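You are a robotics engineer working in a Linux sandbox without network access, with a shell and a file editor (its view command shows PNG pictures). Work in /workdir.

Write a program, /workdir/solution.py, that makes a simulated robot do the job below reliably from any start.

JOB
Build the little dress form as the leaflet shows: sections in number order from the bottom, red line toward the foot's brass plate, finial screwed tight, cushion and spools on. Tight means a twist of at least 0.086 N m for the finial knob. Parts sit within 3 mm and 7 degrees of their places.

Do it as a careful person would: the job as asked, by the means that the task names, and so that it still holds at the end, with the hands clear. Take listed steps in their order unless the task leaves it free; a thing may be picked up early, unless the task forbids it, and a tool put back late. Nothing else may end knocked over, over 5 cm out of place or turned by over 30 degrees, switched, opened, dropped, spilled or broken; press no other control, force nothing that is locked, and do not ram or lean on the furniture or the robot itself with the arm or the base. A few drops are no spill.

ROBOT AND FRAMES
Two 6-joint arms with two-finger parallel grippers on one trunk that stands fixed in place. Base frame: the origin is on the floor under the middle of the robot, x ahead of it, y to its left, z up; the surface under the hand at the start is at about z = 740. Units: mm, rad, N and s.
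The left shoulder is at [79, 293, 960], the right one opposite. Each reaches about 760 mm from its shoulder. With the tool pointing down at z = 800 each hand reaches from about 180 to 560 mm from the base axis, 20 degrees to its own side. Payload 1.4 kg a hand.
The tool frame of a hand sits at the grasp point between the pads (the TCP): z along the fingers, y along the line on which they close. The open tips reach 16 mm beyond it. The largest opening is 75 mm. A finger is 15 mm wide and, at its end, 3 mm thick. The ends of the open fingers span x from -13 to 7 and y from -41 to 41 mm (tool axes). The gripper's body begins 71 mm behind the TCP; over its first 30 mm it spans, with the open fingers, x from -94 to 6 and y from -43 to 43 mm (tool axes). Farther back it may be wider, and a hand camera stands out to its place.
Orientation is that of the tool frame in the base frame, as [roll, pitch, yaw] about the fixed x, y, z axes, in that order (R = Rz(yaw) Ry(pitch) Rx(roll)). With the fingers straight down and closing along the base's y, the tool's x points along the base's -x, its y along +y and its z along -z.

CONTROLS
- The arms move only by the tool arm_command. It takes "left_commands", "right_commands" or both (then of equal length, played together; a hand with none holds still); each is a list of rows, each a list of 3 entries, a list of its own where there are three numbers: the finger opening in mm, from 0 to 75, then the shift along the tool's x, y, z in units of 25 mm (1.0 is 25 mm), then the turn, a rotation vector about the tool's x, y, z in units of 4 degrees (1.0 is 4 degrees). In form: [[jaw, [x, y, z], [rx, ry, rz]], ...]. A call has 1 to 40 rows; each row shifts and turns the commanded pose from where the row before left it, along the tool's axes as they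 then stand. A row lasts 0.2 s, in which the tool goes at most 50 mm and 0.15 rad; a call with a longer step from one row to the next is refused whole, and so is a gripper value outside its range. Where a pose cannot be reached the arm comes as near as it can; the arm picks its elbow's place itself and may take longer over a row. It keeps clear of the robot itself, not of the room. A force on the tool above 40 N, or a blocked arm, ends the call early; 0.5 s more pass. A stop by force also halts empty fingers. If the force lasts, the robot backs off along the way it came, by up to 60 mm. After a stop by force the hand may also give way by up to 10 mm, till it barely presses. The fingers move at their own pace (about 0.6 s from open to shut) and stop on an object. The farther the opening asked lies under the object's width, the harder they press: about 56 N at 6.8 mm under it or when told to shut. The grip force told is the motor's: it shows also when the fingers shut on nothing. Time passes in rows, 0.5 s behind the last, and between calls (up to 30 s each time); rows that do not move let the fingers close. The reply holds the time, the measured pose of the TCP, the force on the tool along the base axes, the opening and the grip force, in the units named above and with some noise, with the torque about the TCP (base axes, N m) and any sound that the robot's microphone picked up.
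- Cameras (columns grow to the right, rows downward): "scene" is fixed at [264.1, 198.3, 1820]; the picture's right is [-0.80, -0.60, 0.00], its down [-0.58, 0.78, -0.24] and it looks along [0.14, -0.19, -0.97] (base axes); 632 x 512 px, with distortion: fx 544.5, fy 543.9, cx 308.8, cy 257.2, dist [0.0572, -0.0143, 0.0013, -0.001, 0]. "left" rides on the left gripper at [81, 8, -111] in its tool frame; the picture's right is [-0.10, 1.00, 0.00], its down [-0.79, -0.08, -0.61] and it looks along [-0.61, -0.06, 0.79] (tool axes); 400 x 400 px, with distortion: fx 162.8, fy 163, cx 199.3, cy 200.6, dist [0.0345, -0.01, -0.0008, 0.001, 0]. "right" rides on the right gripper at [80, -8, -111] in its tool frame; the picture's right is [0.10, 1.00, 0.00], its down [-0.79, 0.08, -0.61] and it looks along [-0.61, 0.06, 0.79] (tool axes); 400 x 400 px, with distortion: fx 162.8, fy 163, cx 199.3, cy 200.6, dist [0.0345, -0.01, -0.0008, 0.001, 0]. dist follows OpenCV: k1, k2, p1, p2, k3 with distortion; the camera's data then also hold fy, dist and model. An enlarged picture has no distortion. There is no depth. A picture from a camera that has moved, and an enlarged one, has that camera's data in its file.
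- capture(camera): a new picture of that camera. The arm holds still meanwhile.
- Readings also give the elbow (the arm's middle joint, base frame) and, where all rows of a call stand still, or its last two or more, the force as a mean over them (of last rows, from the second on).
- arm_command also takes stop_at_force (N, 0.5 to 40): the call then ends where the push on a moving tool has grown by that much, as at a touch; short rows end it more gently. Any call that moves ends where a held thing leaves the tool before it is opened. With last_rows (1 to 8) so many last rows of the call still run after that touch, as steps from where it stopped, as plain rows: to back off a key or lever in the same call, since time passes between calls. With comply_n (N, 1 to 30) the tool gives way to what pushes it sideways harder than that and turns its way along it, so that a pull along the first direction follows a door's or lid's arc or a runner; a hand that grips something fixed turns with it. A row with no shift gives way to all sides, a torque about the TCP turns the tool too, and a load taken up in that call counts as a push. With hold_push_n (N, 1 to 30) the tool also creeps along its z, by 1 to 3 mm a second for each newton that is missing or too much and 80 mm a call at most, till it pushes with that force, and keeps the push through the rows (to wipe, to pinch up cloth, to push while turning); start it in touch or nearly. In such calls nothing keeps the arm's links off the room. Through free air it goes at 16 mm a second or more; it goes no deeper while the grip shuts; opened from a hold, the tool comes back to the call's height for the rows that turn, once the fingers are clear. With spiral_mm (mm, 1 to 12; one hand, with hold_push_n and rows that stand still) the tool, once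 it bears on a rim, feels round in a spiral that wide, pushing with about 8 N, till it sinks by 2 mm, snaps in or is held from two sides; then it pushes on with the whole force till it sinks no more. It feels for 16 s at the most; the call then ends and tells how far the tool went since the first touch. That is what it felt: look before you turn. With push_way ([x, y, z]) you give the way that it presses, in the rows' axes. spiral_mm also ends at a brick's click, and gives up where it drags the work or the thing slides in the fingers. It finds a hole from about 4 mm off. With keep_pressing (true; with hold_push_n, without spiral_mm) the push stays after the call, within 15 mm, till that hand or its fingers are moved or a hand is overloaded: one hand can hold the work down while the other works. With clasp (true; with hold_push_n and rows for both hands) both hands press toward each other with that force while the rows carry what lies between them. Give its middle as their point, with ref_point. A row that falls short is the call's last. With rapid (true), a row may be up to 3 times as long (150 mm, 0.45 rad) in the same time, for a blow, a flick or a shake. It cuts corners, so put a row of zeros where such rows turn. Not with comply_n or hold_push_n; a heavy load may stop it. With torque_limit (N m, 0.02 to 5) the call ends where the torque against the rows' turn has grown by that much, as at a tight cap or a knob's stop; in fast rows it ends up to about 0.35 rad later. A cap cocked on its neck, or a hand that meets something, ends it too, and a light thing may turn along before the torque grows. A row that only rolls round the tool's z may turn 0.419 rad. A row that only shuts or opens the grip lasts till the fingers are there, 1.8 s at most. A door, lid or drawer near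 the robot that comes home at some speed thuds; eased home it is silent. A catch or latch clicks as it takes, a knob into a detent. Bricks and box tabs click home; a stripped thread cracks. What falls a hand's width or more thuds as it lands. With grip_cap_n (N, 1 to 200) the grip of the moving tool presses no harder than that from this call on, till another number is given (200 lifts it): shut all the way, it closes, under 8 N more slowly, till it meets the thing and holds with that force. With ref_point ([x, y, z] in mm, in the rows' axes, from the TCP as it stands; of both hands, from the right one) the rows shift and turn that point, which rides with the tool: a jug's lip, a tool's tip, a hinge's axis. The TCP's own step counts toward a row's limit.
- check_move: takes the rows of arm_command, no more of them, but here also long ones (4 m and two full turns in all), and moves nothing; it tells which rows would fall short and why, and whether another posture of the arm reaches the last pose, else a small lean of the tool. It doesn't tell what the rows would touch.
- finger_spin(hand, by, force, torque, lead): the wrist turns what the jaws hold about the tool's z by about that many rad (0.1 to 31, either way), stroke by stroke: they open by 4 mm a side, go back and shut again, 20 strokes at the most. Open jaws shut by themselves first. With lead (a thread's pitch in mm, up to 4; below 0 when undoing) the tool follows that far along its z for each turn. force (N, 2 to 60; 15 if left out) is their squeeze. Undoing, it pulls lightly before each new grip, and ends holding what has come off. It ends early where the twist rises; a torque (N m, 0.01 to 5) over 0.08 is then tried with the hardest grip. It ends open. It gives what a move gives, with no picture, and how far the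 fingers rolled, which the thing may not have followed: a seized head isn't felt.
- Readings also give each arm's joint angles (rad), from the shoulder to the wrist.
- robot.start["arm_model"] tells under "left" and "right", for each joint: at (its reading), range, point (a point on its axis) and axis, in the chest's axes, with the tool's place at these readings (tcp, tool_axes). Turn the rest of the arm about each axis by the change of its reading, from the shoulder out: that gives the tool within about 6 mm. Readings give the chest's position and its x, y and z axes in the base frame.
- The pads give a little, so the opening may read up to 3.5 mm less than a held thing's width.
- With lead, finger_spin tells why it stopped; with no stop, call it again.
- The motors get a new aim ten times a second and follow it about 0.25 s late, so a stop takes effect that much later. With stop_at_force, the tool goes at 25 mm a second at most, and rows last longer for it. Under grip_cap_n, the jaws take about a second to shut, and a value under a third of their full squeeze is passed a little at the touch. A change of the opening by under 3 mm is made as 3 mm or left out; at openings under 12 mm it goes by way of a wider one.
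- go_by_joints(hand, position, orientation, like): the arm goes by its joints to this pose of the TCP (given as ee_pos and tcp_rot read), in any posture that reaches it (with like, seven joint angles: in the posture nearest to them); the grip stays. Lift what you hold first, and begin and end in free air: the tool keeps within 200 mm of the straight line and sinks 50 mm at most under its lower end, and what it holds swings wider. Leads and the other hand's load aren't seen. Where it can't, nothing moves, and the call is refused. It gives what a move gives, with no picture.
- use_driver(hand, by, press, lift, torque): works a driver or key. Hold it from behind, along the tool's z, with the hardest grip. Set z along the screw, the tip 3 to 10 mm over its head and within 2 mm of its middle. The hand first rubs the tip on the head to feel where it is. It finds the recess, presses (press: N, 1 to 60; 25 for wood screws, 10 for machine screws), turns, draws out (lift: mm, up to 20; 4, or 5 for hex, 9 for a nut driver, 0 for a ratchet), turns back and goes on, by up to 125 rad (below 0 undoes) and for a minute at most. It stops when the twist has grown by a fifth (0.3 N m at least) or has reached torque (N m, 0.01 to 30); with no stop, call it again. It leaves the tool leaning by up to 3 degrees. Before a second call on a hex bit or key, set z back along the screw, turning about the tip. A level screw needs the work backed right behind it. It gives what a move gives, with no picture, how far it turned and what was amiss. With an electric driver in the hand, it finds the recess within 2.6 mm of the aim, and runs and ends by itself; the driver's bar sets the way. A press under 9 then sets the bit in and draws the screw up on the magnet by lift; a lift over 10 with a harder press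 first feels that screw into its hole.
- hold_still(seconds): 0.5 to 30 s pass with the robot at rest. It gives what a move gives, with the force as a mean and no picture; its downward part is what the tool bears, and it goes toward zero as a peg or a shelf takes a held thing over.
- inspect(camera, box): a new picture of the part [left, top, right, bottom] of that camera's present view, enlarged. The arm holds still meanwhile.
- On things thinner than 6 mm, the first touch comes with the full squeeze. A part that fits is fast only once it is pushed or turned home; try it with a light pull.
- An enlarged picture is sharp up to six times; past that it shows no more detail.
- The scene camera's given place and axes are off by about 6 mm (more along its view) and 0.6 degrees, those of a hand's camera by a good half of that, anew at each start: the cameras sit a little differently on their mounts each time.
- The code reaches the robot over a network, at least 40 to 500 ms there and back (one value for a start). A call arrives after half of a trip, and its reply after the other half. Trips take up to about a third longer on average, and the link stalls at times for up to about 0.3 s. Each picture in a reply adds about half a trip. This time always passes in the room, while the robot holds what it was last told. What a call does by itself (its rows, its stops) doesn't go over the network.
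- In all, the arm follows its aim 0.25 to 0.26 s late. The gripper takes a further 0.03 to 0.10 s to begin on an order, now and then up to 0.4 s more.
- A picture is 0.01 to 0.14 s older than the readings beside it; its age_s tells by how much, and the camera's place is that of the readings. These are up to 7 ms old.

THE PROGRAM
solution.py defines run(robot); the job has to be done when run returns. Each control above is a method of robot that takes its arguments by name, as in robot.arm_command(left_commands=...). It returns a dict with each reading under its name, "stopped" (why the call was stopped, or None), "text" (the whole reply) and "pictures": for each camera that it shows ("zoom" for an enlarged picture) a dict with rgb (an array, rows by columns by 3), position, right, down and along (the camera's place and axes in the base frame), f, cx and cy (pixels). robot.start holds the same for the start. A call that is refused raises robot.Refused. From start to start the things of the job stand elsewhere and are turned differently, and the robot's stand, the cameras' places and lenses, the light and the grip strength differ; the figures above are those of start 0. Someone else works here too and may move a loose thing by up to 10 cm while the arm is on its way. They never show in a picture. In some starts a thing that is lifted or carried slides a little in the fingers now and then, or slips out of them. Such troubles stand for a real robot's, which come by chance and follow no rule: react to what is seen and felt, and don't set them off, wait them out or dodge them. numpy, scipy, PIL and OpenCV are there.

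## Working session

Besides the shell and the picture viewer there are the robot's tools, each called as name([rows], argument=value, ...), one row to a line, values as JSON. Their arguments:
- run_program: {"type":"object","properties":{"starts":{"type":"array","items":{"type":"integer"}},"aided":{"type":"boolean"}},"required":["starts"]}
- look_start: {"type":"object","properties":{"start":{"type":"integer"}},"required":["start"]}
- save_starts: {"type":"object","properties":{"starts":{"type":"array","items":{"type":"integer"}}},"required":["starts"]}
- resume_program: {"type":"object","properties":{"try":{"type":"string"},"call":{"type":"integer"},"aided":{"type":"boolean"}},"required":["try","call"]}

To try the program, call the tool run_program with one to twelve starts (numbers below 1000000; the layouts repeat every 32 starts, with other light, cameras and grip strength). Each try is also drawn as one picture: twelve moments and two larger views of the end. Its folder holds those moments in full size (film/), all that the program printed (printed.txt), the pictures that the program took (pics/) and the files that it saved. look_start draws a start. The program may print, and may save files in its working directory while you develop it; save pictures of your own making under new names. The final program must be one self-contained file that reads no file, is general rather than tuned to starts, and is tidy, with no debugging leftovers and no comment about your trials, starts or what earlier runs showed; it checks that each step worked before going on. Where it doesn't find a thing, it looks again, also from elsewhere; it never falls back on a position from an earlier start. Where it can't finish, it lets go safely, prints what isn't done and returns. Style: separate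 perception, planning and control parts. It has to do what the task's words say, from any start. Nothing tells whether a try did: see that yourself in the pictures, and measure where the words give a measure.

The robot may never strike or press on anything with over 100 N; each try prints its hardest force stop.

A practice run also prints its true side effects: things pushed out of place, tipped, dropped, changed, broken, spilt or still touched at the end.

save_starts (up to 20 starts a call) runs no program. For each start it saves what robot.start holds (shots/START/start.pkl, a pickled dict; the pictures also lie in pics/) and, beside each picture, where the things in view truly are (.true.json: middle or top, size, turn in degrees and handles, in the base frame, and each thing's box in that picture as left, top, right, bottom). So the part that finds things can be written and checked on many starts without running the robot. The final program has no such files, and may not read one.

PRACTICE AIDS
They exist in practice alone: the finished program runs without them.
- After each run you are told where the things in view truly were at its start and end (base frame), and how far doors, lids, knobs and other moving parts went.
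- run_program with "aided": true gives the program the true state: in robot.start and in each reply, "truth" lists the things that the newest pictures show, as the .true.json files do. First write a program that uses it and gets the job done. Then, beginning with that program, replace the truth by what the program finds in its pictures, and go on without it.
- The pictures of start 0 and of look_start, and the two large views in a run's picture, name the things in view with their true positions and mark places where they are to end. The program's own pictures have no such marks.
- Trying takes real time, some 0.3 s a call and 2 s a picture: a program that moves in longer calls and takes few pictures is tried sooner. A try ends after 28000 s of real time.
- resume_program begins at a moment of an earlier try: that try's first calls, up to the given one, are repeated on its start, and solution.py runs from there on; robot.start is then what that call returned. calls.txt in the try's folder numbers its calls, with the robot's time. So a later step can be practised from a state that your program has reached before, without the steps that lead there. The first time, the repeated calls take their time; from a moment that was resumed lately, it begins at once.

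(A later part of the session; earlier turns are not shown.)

View /workdir/tmp/a.png

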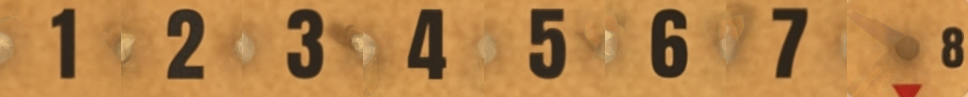

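```bash
cd /workdir; ls; ls src tmp runs; cat src/kin0.py
```

```text
pics
runs
shots
solution.py
src
start0
tmp
runs:
002_start1
003_start1
004_start0
005_start0
005_start1
005_start3
006_start0
006_start3
007_start0
007_start2
007_start3
007_start6
007_start9

src:
kin0.py
models0.py
vis0.py

tmp:
a.png
armfit.py
armfit2.py
b.png
bundle.py
colstats.py
digits.pkl
init_views.py
m0.png
m1.png
m2.png
mont.py
params.json
params_a.json
rect.py
showfit.py
views.pkl
views2.pkl
views2_a.pkl
import numpy as np, cv2, pickle, time
from scipy.spatial.transform import Rotation
def rx(a): c,s=np.cos(a),np.sin(a); return np.array([[1,0,0],[0,c,-s],[0,s,c]])
def ry(a): c,s=np.cos(a),np.sin(a); return np.array([[c,0,s],[0,1,0],[-s,0,c]])
def rz(a): c,s=np.cos(a),np.sin(a); return np.array([[c,-s,0],[s,c,0],[0,0,1]])
def pose(R=np.eye(3),p=(0,0,0)):
    T=np.eye(4); T[:3,:3]=R; T[:3,3]=p; return T
def inv(T): return pose(T[:3,:3].T,-T[:3,:3].T@T[:3,3])
def rvec(R): return Rotation.from_matrix(R).as_rotvec()
def rmat(v): return cv2.Rodrigues(np.asarray(v,float))[0]
DOWN=np.diag([-1.,1,-1])
BASE={'left':np.array([60.,300,960]),'right':np.array([60.,-300,960])}
H=np.pi/2
LO=np.array([-2.5,-1.536,0.035-H,-1.536-H,-1.536,-2.059]); HI=np.array([2.5,2.059,3.054-H,1.536-H,1.536,2.059])
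def fk(h,q,links=False):
    R1=rz(q[0]); p2=BASE[h]+R1@[20,0,0]
    p3=p2+R1@ry(q[1])@[0,0,264]; p4=p3+R1@ry(q[1]+q[2])@[245,0,60]
    R4=R1@ry(q[1]+q[2]+q[3]); w=p4+R4@[0,0,-74]
    R=R4@rx(-q[4])@rz(-q[5])@DOWN
    T=pose(R,w+R@[44,0,166.3])
    return (T,[p2,p3,p4,w]) if links else T
FA=np.hypot(245,60); FO=np.arctan2(60,245)
def ik(h,T):
    R=T[:3,:3]; w=T[:3,3]-R@[44,0,166.3]-BASE[h]
    q1=np.arctan2(w[1],w[0]); M=rz(-q1)@R@DOWN
    b=np.arcsin(np.clip(M[1,2],-1,1)); a=np.arctan2(M[0,2],M[2,2]); c=np.arctan2(-M[1,0],M[1,1])
    r=np.hypot(w[0],w[1])-20+74*np.sin(a); z=w[2]+74*np.cos(a); d=np.hypot(r,z)
    k=(d*d-264**2-FA**2)/(2*264*FA)
    if abs(k)>1: return None
    e=np.arccos(k); q2=np.arctan2(r,z)-np.arctan2(FA*np.sin(e),264+FA*np.cos(e)); q3=e+FO-H
    return np.array([q1,q2,q3,a-q2-q3,b,c])
def margin(q): return -1 if q is None else min((q-LO).min(),(HI-q).min())
def read_pose(r,h): return pose(Rotation.from_euler('xyz',r[h+'_tcp_rot']).as_matrix(),r[h+'_ee_pos'])
def read_joints(r,h):
    j=np.array(r[h+'_joint angles'])[[0,1,3,4,5,6]]-[0,0,H,H,H,0]
    return j*([-1,1,1,1,-1,-1] if h=='left' else 1)
def tool(p,yaw=0,tilt=0): return pose(rz(yaw)@ry(-tilt)@DOWN,p)
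def row(A,B,jaw):
    D=inv(A)@B
    return [float(jaw),(D[:3,3]/25).tolist(),(rvec(D[:3,:3])/np.radians(4)).tolist()]
class Arm:
    def __init__(s,robot,h): s.robot=robot; s.h=h; s.jaw=75; s.cmd=None; s.r=robot.start
    def jump(s,T):
        s.r=s.robot.go_by_joints(hand=s.h,position=T[:3,3].tolist(),orientation=Rotation.from_matrix(T[:3,:3]).as_euler('xyz').tolist()); s.cmd=T.copy(); return s.r
    def path(s,Ts,**k):
        rows=[]; A=s.cmd
        for B in Ts: rows.append(row(A,B,s.jaw)); A=B
        for i in range(0,len(rows),40): s.r=s.robot.arm_command(**{s.h+'_commands':rows[i:i+40]},**k)
        s.cmd=A.copy(); return s.r
    def line(s,T,step=25,turn=0.1,**k):
        A=s.cmd; v=rvec(A[:3,:3].T@T[:3,:3]); d=T[:3,3]-A[:3,3]
        n=int(np.ceil(max(np.linalg.norm(d)/step,np.linalg.norm(v)/turn,1)))
        return s.path([pose(A[:3,:3]@rmat(v*i/n),A[:3,3]+d*i/n) for i in range(1,n+1)],**k)
    def hold(s,t=0.5): s.r=s.robot.hold_still(seconds=t); return s.r
    @property
    def T(s): return read_pose(s.r,s.h)
    @property
    def q(s): return ik(s.h,s.T)
def strip(r): return {k:v for k,v in r.items() if k not in('pictures','text')}
def cam_pose(p): return pose(np.array([p['right'],p['down'],p['along']]).T,p['position'])
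def proj0(p,C,X):
    v=(np.atleast_2d(X)-C[:3,3])@C[:3,:3]; x=v[:,:2]/v[:,2:]
    if 'dist' in p:
        k=p['dist']; r2=(x**2).sum(1,keepdims=True); x=x*(1+k[0]*r2+k[1]*r2**2)
    return x*p['f']+[p['cx'],p['cy']],v[:,2]
def start_no():
    import os
    return int(os.getcwd().split('start')[-1].split('_')[0])
def park(h):
    s=1 if h=='left' else -1
    return tool(BASE[h]+rz(s*0.7)@[200,0,30],s*0.7,0.1)
```

```bash
cd /workdir; cat src/vis0.py; cat src/models0.py; cat tmp/params.json
```

```text
import numpy as np, cv2
from kin0 import *
from scipy.ndimage import gaussian_filter1d
COLOURS={'felt':(60,92,62),'cork':(195,140,75),'linen':(175,160,130),'peg':(215,190,140),'red':(160,35,30),'ink':(40,35,30),
 'wood':(105,60,35),'woodside':(65,38,22),'iron':(52,50,48),'ironside':(28,27,26),'brass':(165,115,25),'steel':(90,90,80),'hole':(45,35,25),
 'velvet':(140,35,40),'velvetin':(70,30,30),'cream':(215,195,165),'blue':(35,65,120),'yellow':(165,130,25),'finger':(30,28,25)}
MAT={k:i for i,k in enumerate(COLOURS)}
LOGC=np.log(np.array(list(COLOURS.values()),float)+12)
def oval(a,front=None,back=None,power=2.,n=32):
    front=a if front is None else front; back=front if back is None else back
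    t=np.arange(n)*2*np.pi/n; c,s=np.cos(t),np.sin(t)
    return np.stack([a*np.sign(c)*abs(c)**(2/power),np.where(s<0,front,back)*np.sign(s)*abs(s)**(2/power)],1)
def disc(r,n=24): return oval(r,n=n)
def square(h): return h*np.array([[1.,1],[-1,1],[-1,-1],[1,-1]])
class Mesh:
    def __init__(s): s.V=[]; s.F=[]; s.M=[]; s.E=[]; s.n=0
    def loft(s,rings,at=(0,0),creases=False):
        """rings: (z, outline, material of the band that follows, sharp)"""
        n=len(rings[0][1]); v0=s.n; f0=len(s.F); K=len(rings)
        for z,o,_,_ in rings: s.V.append(np.column_stack([o+at,np.full(n,z)])); s.n+=n
        s.V.append([[at[0],at[1],rings[-1][0]]]); s.V.append([[at[0],at[1],rings[0][0]]]); s.n+=2
        for k in range(K):
            for i in range(n):
                a=v0+k*n+i; b=v0+k*n+(i+1)%n; m=MAT[rings[k][2]]
                if k<K-1: s.F+=[(a,b,b+n),(a,b+n,a+n)]; s.M+=[m,m]
                else: s.F+=[(a,b,s.n-2)]; s.M+=[m]
        for i in range(n): s.F.append((v0+(i+1)%n,v0+i,s.n-1)); s.M.append(MAT[rings[0][2]])
        top=f0+2*n*(K-1)
        for k in range(K):
            for i in range(n):
                a=v0+k*n+i; b=v0+k*n+(i+1)%n
                up=f0+2*(k*n+i) if k<K-1 else top+i; down=f0+2*((k-1)*n+i)+1 if k else top+n+i
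                s.E.append((a,b,up,down,rings[k][3]))
                if k<K-1: s.E.append((a,a+n,f0+2*(k*n+i)+1,f0+2*(k*n+(i-1)%n),int(creases)))
        return s
    def decal(s,pts,mat,z):
        pts=np.array(pts,float); n=len(pts); v0=s.n; f0=len(s.F)
        s.V.append(np.column_stack([pts,np.full(n,z+0.02)])); s.n+=n
        for i in range(1,n-1): s.F.append((v0,v0+i,v0+i+1)); s.M.append(MAT[mat])
        for i in range(n): s.E.append((v0+i,v0+(i+1)%n,f0,f0,1))
        return s
    def done(s):
        s.V=np.vstack(s.V); s.F=np.array(s.F); s.M=np.array(s.M); s.E=np.array(s.E)
        t=s.V[s.F]; s.N=np.cross(t[:,1]-t[:,0],t[:,2]-t[:,0]); s.N/=np.linalg.norm(s.N,axis=1,keepdims=True)+1e-12
        return s
class View:
    def __init__(s,p):
        s.p=p; s.rgb=p['rgb']; s.img=s.rgb.astype(np.float32); s.f=np.array([p['f'],p.get('fy',p['f'])]); s.c=np.array([p['cx'],p['cy']]); s.k=p.get('dist'); s.C=cam_pose(p)
    def project(s,X):
        x=X[:,:2]/np.maximum(X[:,2:],1)
        if s.k is not None:
            r2=np.minimum((x**2).sum(1,keepdims=True),4); k=s.k; xy=x[:,:1]*x[:,1:]
            x=x*(1+k[0]*r2+k[1]*r2**2)+2*xy*k[2:4]+(r2+2*x**2)*k[3:1:-1]
        return x*s.f+s.c
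    def sample(s,uv): return cv2.remap(s.img,uv[...,0].astype(np.float32),uv[...,1].astype(np.float32),cv2.INTER_LINEAR,borderMode=cv2.BORDER_REPLICATE)
def move(T,X): return X@T[:3,:3].T+T[:3,3]
def cast(rays,scene):
    """rays: n x 2 normalised image points; scene: (mesh, pose in camera). -> depth, material"""
    depth=np.full(len(rays),np.inf); mat=np.full(len(rays),-1); r=np.column_stack([rays,np.ones(len(rays))])
    for m,T in scene:
        V=move(T,m.V)
        if V[:,2].min()<5: continue
        x=V[:,:2]/V[:,2:]; near=np.flatnonzero(((rays>x.min(0))&(rays<x.max(0))).all(1))
        if not len(near): continue
        N=m.N@T[:3,:3].T; t=V[m.F]; d=(N*t[:,0]).sum(1); k=np.flatnonzero(d<0); t=t[k]; rn=r[near]
        ok=np.ones((len(near),len(k)),bool)
        for i in range(3): ok&=rn@np.cross(t[:,i],t[:,(i+1)%3]).T<=0
        z=np.where(ok,d[k]/np.minimum(rn@N[k].T,-1e-9),np.inf); j=z.argmin(1); z=z[np.arange(len(near)),j]
        b=z<depth[near]; depth[near[b]]=z[b]; mat[near[b]]=m.M[k[j[b]]]
    return depth,mat
def edge_samples(view,m,T,others=(),step=5.):
    V=move(T,m.V); N=m.N@T[:3,:3].T; face=(N*V[m.F[:,0]]).sum(1)<0
    E=m.E; fa,fb=face[E[:,2]],face[E[:,3]]
    E=E[((fa!=fb)&(E[:,4]>=0))|(fa&fb&(E[:,4]>0))]
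    uv=view.project(V); ln=np.linalg.norm(uv[E[:,1]]-uv[E[:,0]],axis=1); cum=np.concatenate([[0],np.cumsum(ln)])
    at=np.arange(step/2,cum[-1],max(step,cum[-1]/600)); e=np.searchsorted(cum,at)-1; t=((at-cum[e])/ln[e])[:,None]; a,b=E[e,0],E[e,1]
    P=V[a]*(1-t)+V[b]*t; u=view.project(P); tan=(uv[b]-uv[a])/ln[e,None]; n=tan[:,::-1]*[1,-1]
    h,w=view.rgb.shape[:2]; ok=(u>3).all(1)&(u<[w-4,h-4]).all(1)&(P[:,2]>10)
    a,b,t,P,u,n=a[ok],b[ok],t[ok],P[ok],u[ok],n[ok]
    x=P[:,:2]/P[:,2:]; d=n*np.maximum(0.3/P[:,2:],1.0/view.f[0]); k=len(P)
    z,mat=cast(np.vstack([x-d,x+d,x]),[(m,T),*others])
    ok=(z[2*k:]>P[:,2]-1.0)
    return dict(a=a[ok],b=b[ok],t=t[ok],u=u[ok],n=n[ok],m0=mat[:k][ok],m1=mat[k:2*k][ok],gap=abs(np.minimum(z[:k],1e4)-np.minimum(z[k:2*k],1e4))[ok])
def find_edges(view,S,reach,back='felt'):
    u,n=S['u'],S['n']; offs=np.arange(-reach-3,reach+3.01,0.5); tan=n[:,::-1]*[1,-1]
    line=u[:,None]+n[:,None]*offs[:,None]
    prof=sum(view.sample(line+tan[:,None]*k) for k in(-1.5,0,1.5))/3
    g=gaussian_filter1d(np.log(prof+12),1.6,axis=1,order=1)*2
    m0,m1=[np.where(S[k]<0,MAT[back or 'felt'],S[k]) for k in('m0','m1')]
    split=lambda c:(c.mean(-1),c-c.mean(-1,keepdims=True))
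    el,ec=split(LOGC[m1]-LOGC[m0]); gl,gc=split(g)
    size=np.linalg.norm(ec,axis=1); wc=np.clip(size/0.15,0,1)*2.5; wl=np.clip(el/0.5,-1,1)
    score=(gc*(ec/(size[:,None]+1e-6))[:,None]).sum(2)*wc[:,None]+gl*wl[:,None]*0.7+0.3*abs(gl)
    if back is None:
        free=(S['m0']<0)|(S['m1']<0); score[free]=(2.0*np.linalg.norm(gc,axis=2)+abs(gl))[free]
    i=(score*np.exp(-0.5*(offs/reach)**2)*(abs(offs)<=reach)).argmax(1); r=np.arange(len(u))
    i=np.clip(i,4,len(offs)-5); strength=score[r,i]
    graw=gaussian_filter1d((prof/255)**2.2*255,1.6,axis=1,order=1); dirn=graw[r,i]; along=(graw*dirn[:,None]).sum(2)
    win=i[:,None]+np.arange(-3,4); j=win[r,along[r[:,None],win].argmax(1)]
    y0,y1,y2=along[r,j-1],along[r,j],along[r,j+1]
    off=offs[j]+0.5*np.clip(0.5*(y0-y2)/np.minimum(y0-2*y1+y2,-1e-9),-1,1)
    good=np.clip((strength-0.025)/0.06,0,1)*(abs(j-i)<3)
    return off,good
def pose_jac(view,P,n):
    """d(normal offset in px)/d(point in camera frame)"""
    nf=n*view.f; return np.column_stack([nf/P[:,2:],-(nf*P[:,:2]).sum(1)/P[:,2]**2])
def draw(view,S,off=None,good=None,img=None,k=1):
    img=cv2.resize(view.rgb[:,:,::-1],None,fx=k,fy=k,interpolation=cv2.INTER_CUBIC) if img is None else img
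    for i,u in enumerate(S['u']):
        c=(255,255,0) if off is None else (0,255,0) if good[i]>0.3 and abs(off[i])<1 else (0,0,255) if good[i]>0.3 else (255,0,255)
        cv2.circle(img,tuple(np.round(((u+.5)*k-.5)*8).astype(int)),6,c,-1,cv2.LINE_AA,3)
    return img
from vis0 import *
P0=dict(h=21.,pegh=8.,pegx=16.,r1=4.3,r2=3.2,ch=1.1,tw=3.8,tl=6.5,tg=0.7,pw=2.35)
R=[(43,28,28),(43.3,29,29),(40.6,27,27.5),(34.6,24,24),(30.6,20.5,21),(33.8,25,21.7),(37.6,32.5,25),(40.7,27,22.7)]
for i,r in enumerate(R):
    for k,v in zip('afb',r): P0[f'{k}{i}']=v
for i in range(1,8):
    for k,j in zip('afb',range(3)): P0[f'm{k}{i}']=(R[i-1][j]+R[i][j])/2
P0.update(bh=18.,bz=8.,bi=8.,ba=43.,bf=28.,bb=28.)
P0.update(s1z=7.,s1a=43.,s1f=24.,s1b=22.,s2z=14.,s2a=33.,s2f=20.,s2b=20.,s3z=21.,s3a=18.7,s3f=16.,s3b=16.5,studr=3.,studz=47.)
P0.update(nr0=15.5,nr1=12.5,nh=18.,nhole=3.5, sr=14.5,sh=32.,sf=2.5,st=14.,shole=3.6)
P0.update(fr=14.,fz=10.,fr2=6.,fz2=13.5,fbz=20.,fbr=8.)
P0.update(cr=29.,ch_=20.,chole=15.,cflat=21.)
P0.update(fa=87.,fb=58.,fe=7.,ft=10.,fi=4.,so=10.,si=6.5,sz=28.,pinx=66.,pinr=3.,pinz=46.,plx=20.,ply0=-48.,ply1=-36.)
P0.update(pt0=6.,pz0=16.,pz1=21.,pc0=12.,pn0z=27.,pn0r=8.5,pbz=38.,pbr=11.5,pn1z=70.,pn1r=8.5,pz2=76.,pz3=81.,pc1=12.,pt1=6.,ptop=93.)
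def ring(p,i,pre=''): return oval(p[f'{pre}a{i}'],p[f'{pre}f{i}'],p[f'{pre}b{i}'],p['pw'])
def pegs(m,p,z,front):
    for x,r in((-p['pegx'],p['r1']),(p['pegx'],p['r2'])):
        m.loft([(z,disc(r,12),'linen',0),(z+p['pegh']-p['ch'],disc(r,12),'peg',0),(z+p['pegh'],disc(r-p['ch'],12),'peg',0)],(x,0))
    return mark(m,p,z,front)
def mark(m,p,z,front):
    y=-front+p['tg']; return m.decal([(0,y),(p['tw'],y+p['tl']),(-p['tw'],y+p['tl'])],'red',z)
def build(name,p):
    m=Mesh()
    if name in '1234567':
        i=int(name); m.loft([(0,ring(p,i-1),'linen',1),(p['h']/2,ring(p,i,'m'),'linen',0),(p['h'],ring(p,i),'cork',1)]); pegs(m,p,p['h'],p[f'f{i}'])
    elif name=='board':
        o=lambda d:oval(p['ba']-d,p['bf']-d,p['bb']-d,p['pw'])
        m.loft([(0,o(p['bi']),'woodside',1),(p['bz'],o(0),'woodside',0),(p['bh'],o(0),'wood',1)]); pegs(m,p,p['bh'],p['bf'])
    elif name=='8':
        o=lambda k:(p[f's{k}z'],oval(p[f's{k}a'],p[f's{k}f'],p[f's{k}b'],p['pw']))
        m.loft([(0,ring(p,7),'linen',1),(*o(1),'linen',0),(*o(2),'linen',0),(*o(3),'cork',1)]); mark(m,p,p['s3z'],p['s3f'])
        m.loft([(p['s3z'],disc(p['studr'],12),'steel',0),(p['studz']-1,disc(p['studr'],12),'steel',0),(p['studz'],disc(p['studr']-1,12),'steel',0)])
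    elif name=='neck':
        m.loft([(0,disc(p['nr0']),'linen',1),(p['nh'],disc(p['nr1']),'cream',1),(p['nh'],disc(p['nhole']),'hole',1),(1,disc(p['nhole']),'hole',0)])
    elif name in('blue','yellow'):
        r,h,f,t=p['sr'],p['sh'],p['sf'],p['st']
        m.loft([(0,disc(r),'linen',1),(f,disc(r),'linen',1),(f,disc(t),name,0),(h-f,disc(t),'linen',0),(h-f,disc(r),'linen',1),(h,disc(r),'cream',1),(h,disc(p['shole']),'hole',1),(1,disc(p['shole']),'hole',0)])
    elif name=='finial':
        ball=[(p['fbz']+p['fbr']*np.sin(a),disc(p['fbr']*np.cos(a)),'wood',0) for a in np.radians([-40,-15,10,35,58,80])]
        m.loft([(0,disc(p['fr']),'woodside',1),(p['fz'],disc(p['fr']),'wood',1),(p['fz2'],disc(p['fr2']),'wood',0)]+ball)
    elif name=='cushion':
        h=p['ch_']/2; rs=[(h+h*np.sin(a),disc(p['cflat']+(p['cr']-p['cflat'])*np.cos(a)),'velvet',0) for a in np.radians([-90,-55,-25,0,25,55,90])]
        m.loft(rs+[(2*h,disc(p['chole']),'velvetin',1),(0.1,disc(p['chole']),'hole',0)])
    elif name=='foot':
        o=lambda d:oval(p['fa']-d,p['fb']-d,n=48)
        m.loft([(0,o(0),'ironside',1),(p['fe'],o(0),'iron',0),(p['ft'],o(p['fi']),'iron',0)])
        m.loft([(p['ft'],square(p['so']),'ironside',1),(p['sz'],square(p['so']),'iron',1),(p['sz'],square(p['si']),'ironside',1),(p['ft']+1,square(p['si']),'ironside',0)])
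        for x in(-p['pinx'],p['pinx']): m.loft([(p['ft'],disc(p['pinr'],12),'steel',0),(p['pinz']-1.5,disc(p['pinr'],12),'cream',0),(p['pinz'],disc(p['pinr']-1.5,12),'cream',0)],(x,0))
        m.decal([(-p['plx'],p['ply0']),(p['plx'],p['ply0']),(p['plx'],p['ply1']),(-p['plx'],p['ply1'])],'brass',p['ft']+p.get('plz',0.5))
    elif name=='pole':
        m.loft([(0,square(p['pt0']),'woodside',1),(p['pz0'],square(p['pt0']),'wood',0)])
        m.loft([(p['pz0'],disc(p['pc0']),'woodside',1),(p['pz1'],disc(p['pc0']),'wood',0),(p['pn0z'],disc(p['pn0r']),'woodside',0),(p['pbz'],disc(p['pbr']),'woodside',0),(p['pn1z'],disc(p['pn1r']),'woodside',0),(p['pz2'],disc(p['pc1']),'woodside',0),(p['pz3'],disc(p['pc1']),'wood',1)])
        m.loft([(p['pz3'],square(p['pt1']),'woodside',1),(p['ptop'],square(p['pt1']),'wood',1)])
    return m.done()
NAMES={'iron foot':'foot','pin cushion ring':'cushion','turned pole':'pole','hem board':'board','hem section':'1','hip section':'2','seat section':'3','belly section':'4','waist section':'5','rib section':'6','bust section':'7','shoulder section':'8','neck piece':'neck','finial knob':'finial'}
ALL=list(NAMES.values())+['blue','yellow']
def truth_poses(truth,meshes):
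    out={}; sp=['blue','yellow']
    for t in truth:
        n=NAMES.get(t['name']) or (sp.pop(0) if 'spool' in t['name'] else None)
        if n is None: continue
        V=meshes[n].V; c=(V.min(0)+V.max(0))/2; R=rz(np.radians(t['yaw']))
        out[n]=pose(R,np.array([*t['centre'][:2],t['foot_top_z'][0]])-R@[c[0],c[1],0])
    return out
{"h": 21.011931180939815, "pegh": 8.086741848557514, "pegx": 15.999977346643526, "r1": 4.003733944314957, "r2": 2.7662188113689474, "ch": 1.3523091056179783, "tw": 4.010331513000363, "tl": 6.479441214192063, "tg": 0.6135594937014374, "pw": 2.373268307548679, "a0": 43.07632801658647, "f0": 27.031085737543567, "b0": 29.03768552799723, "a1": 43.607531544946575, "f1": 27.063196561153497, "b1": 31.116502410837626, "a2": 41.07905034472733, "f2": 26.075451134160044, "b2": 29.043147604670516, "a3": 35.078182254212784, "f3": 24.102185644400112, "b3": 24.04578921343057, "a4": 31.05750431016136, "f4": 22.079170883468663, "b4": 20.0440602538474, "a5": 34.08525423041835, "f5": 25.050158336983976, "b5": 22.09726702222385, "a6": 38.08190716589756, "f6": 34.060910681339486, "b6": 24.08537255636675, "a7": 41.105185019561105, "f7": 26.012933204700033, "b7": 24.072813259759712, "ma1": 43.7402007033524, "mf1": 27.37075051535622, "mb1": 30.375392392322127, "ma2": 42.70156778140522, "mf2": 26.75206496976075, "mb2": 30.349425107952886, "ma3": 38.46037064629089, "mf3": 25.338949224531607, "mb3": 26.78970990959724, "ma4": 33.42251136884552, "mf4": 23.29588318744919, "mb4": 22.291593695574388, "ma5": 32.984052933498994, "mf5": 23.76753865648186, "mb5": 21.42830417074332, "ma6": 36.37631600753637, "mf6": 29.9126704186558, "mb6": 23.559759792349382, "ma7": 39.90605345882629, "mf7": 30.41945380185755, "mb7": 24.584633847376523, "bh": 18.059924690616022, "bz": 7.064343445953257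, "bi": 5.902341054431243, "ba": 43.09341191268988, "bf": 27.046098303449444, "bb": 29.078806394613384, "s1z": 8.958874364912303, "s1a": 43.591959935238854, "s1f": 22.431659180482054, "s1b": 23.090759526351853, "s2z": 14.186134225190402, "s2a": 35.60826474543908, "s2f": 19.771149075263253, "s2b": 21.000693421870587, "s3z": 21.033502087562415, "s3a": 19.03692910106355, "s3f": 16.05092870148123, "s3b": 17.092602130652956, "studr": 2.992331286952547, "studz": 46.75971328350243, "nr0": 15.52191766022785, "nr1": 13.067927138583723, "nh": 18.055358043951085, "nhole": 3.656824780427227, "sr": 14.590951731136599, "sh": 31.980494452777645, "sf": 3.0053501670578533, "st": 14.758149231310902, "shole": 3.755901893842662, "fr": 14.047980068903817, "fz": 10.062660347150159, "fr2": 6.338859387207906, "fz2": 13.35573314940136, "fbz": 20.00587500726425, "fbr": 9.074370744576097, "cr": 28.834155384442727, "ch_": 20.08137646402655, "chole": 14.901884614247045, "cflat": 21.15594072780431, "fa": 86.71437369521863, "fb": 57.69880902978699, "fe": 8.245005329101774, "ft": 12.098066513476756, "fi": 4.759767925024149, "so": 10.065132154959294, "si": 6.031699929931742, "sz": 31.92242288325667, "pinx": 62.63845563673681, "pinr": 2.553438002597718, "pinz": 46.407131890536455, "plx": 19.924929714862873, "ply0": -50.09477257185837, "ply1": -37.161870707223855, "pt0": 5.715422000521426, "pz0": 17.784992866919758, "pz1": 22.63468159332054, "pc0": 12.46094434208314, "pn0z": 26.46960614709465, "pn0r": 9.019041345204345, "pbz": 38.111933262367145, "pbr": 11.772283154435064, "pn1z": 71.3463049909516, "pn1r": 9.902341270599733, "pz2": 75.43656600701958, "pz3": 79.95939981456534, "pc1": 12.563625799975572, "pt1": 5.747843142094539, "ptop": 92.69044594631436}
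```

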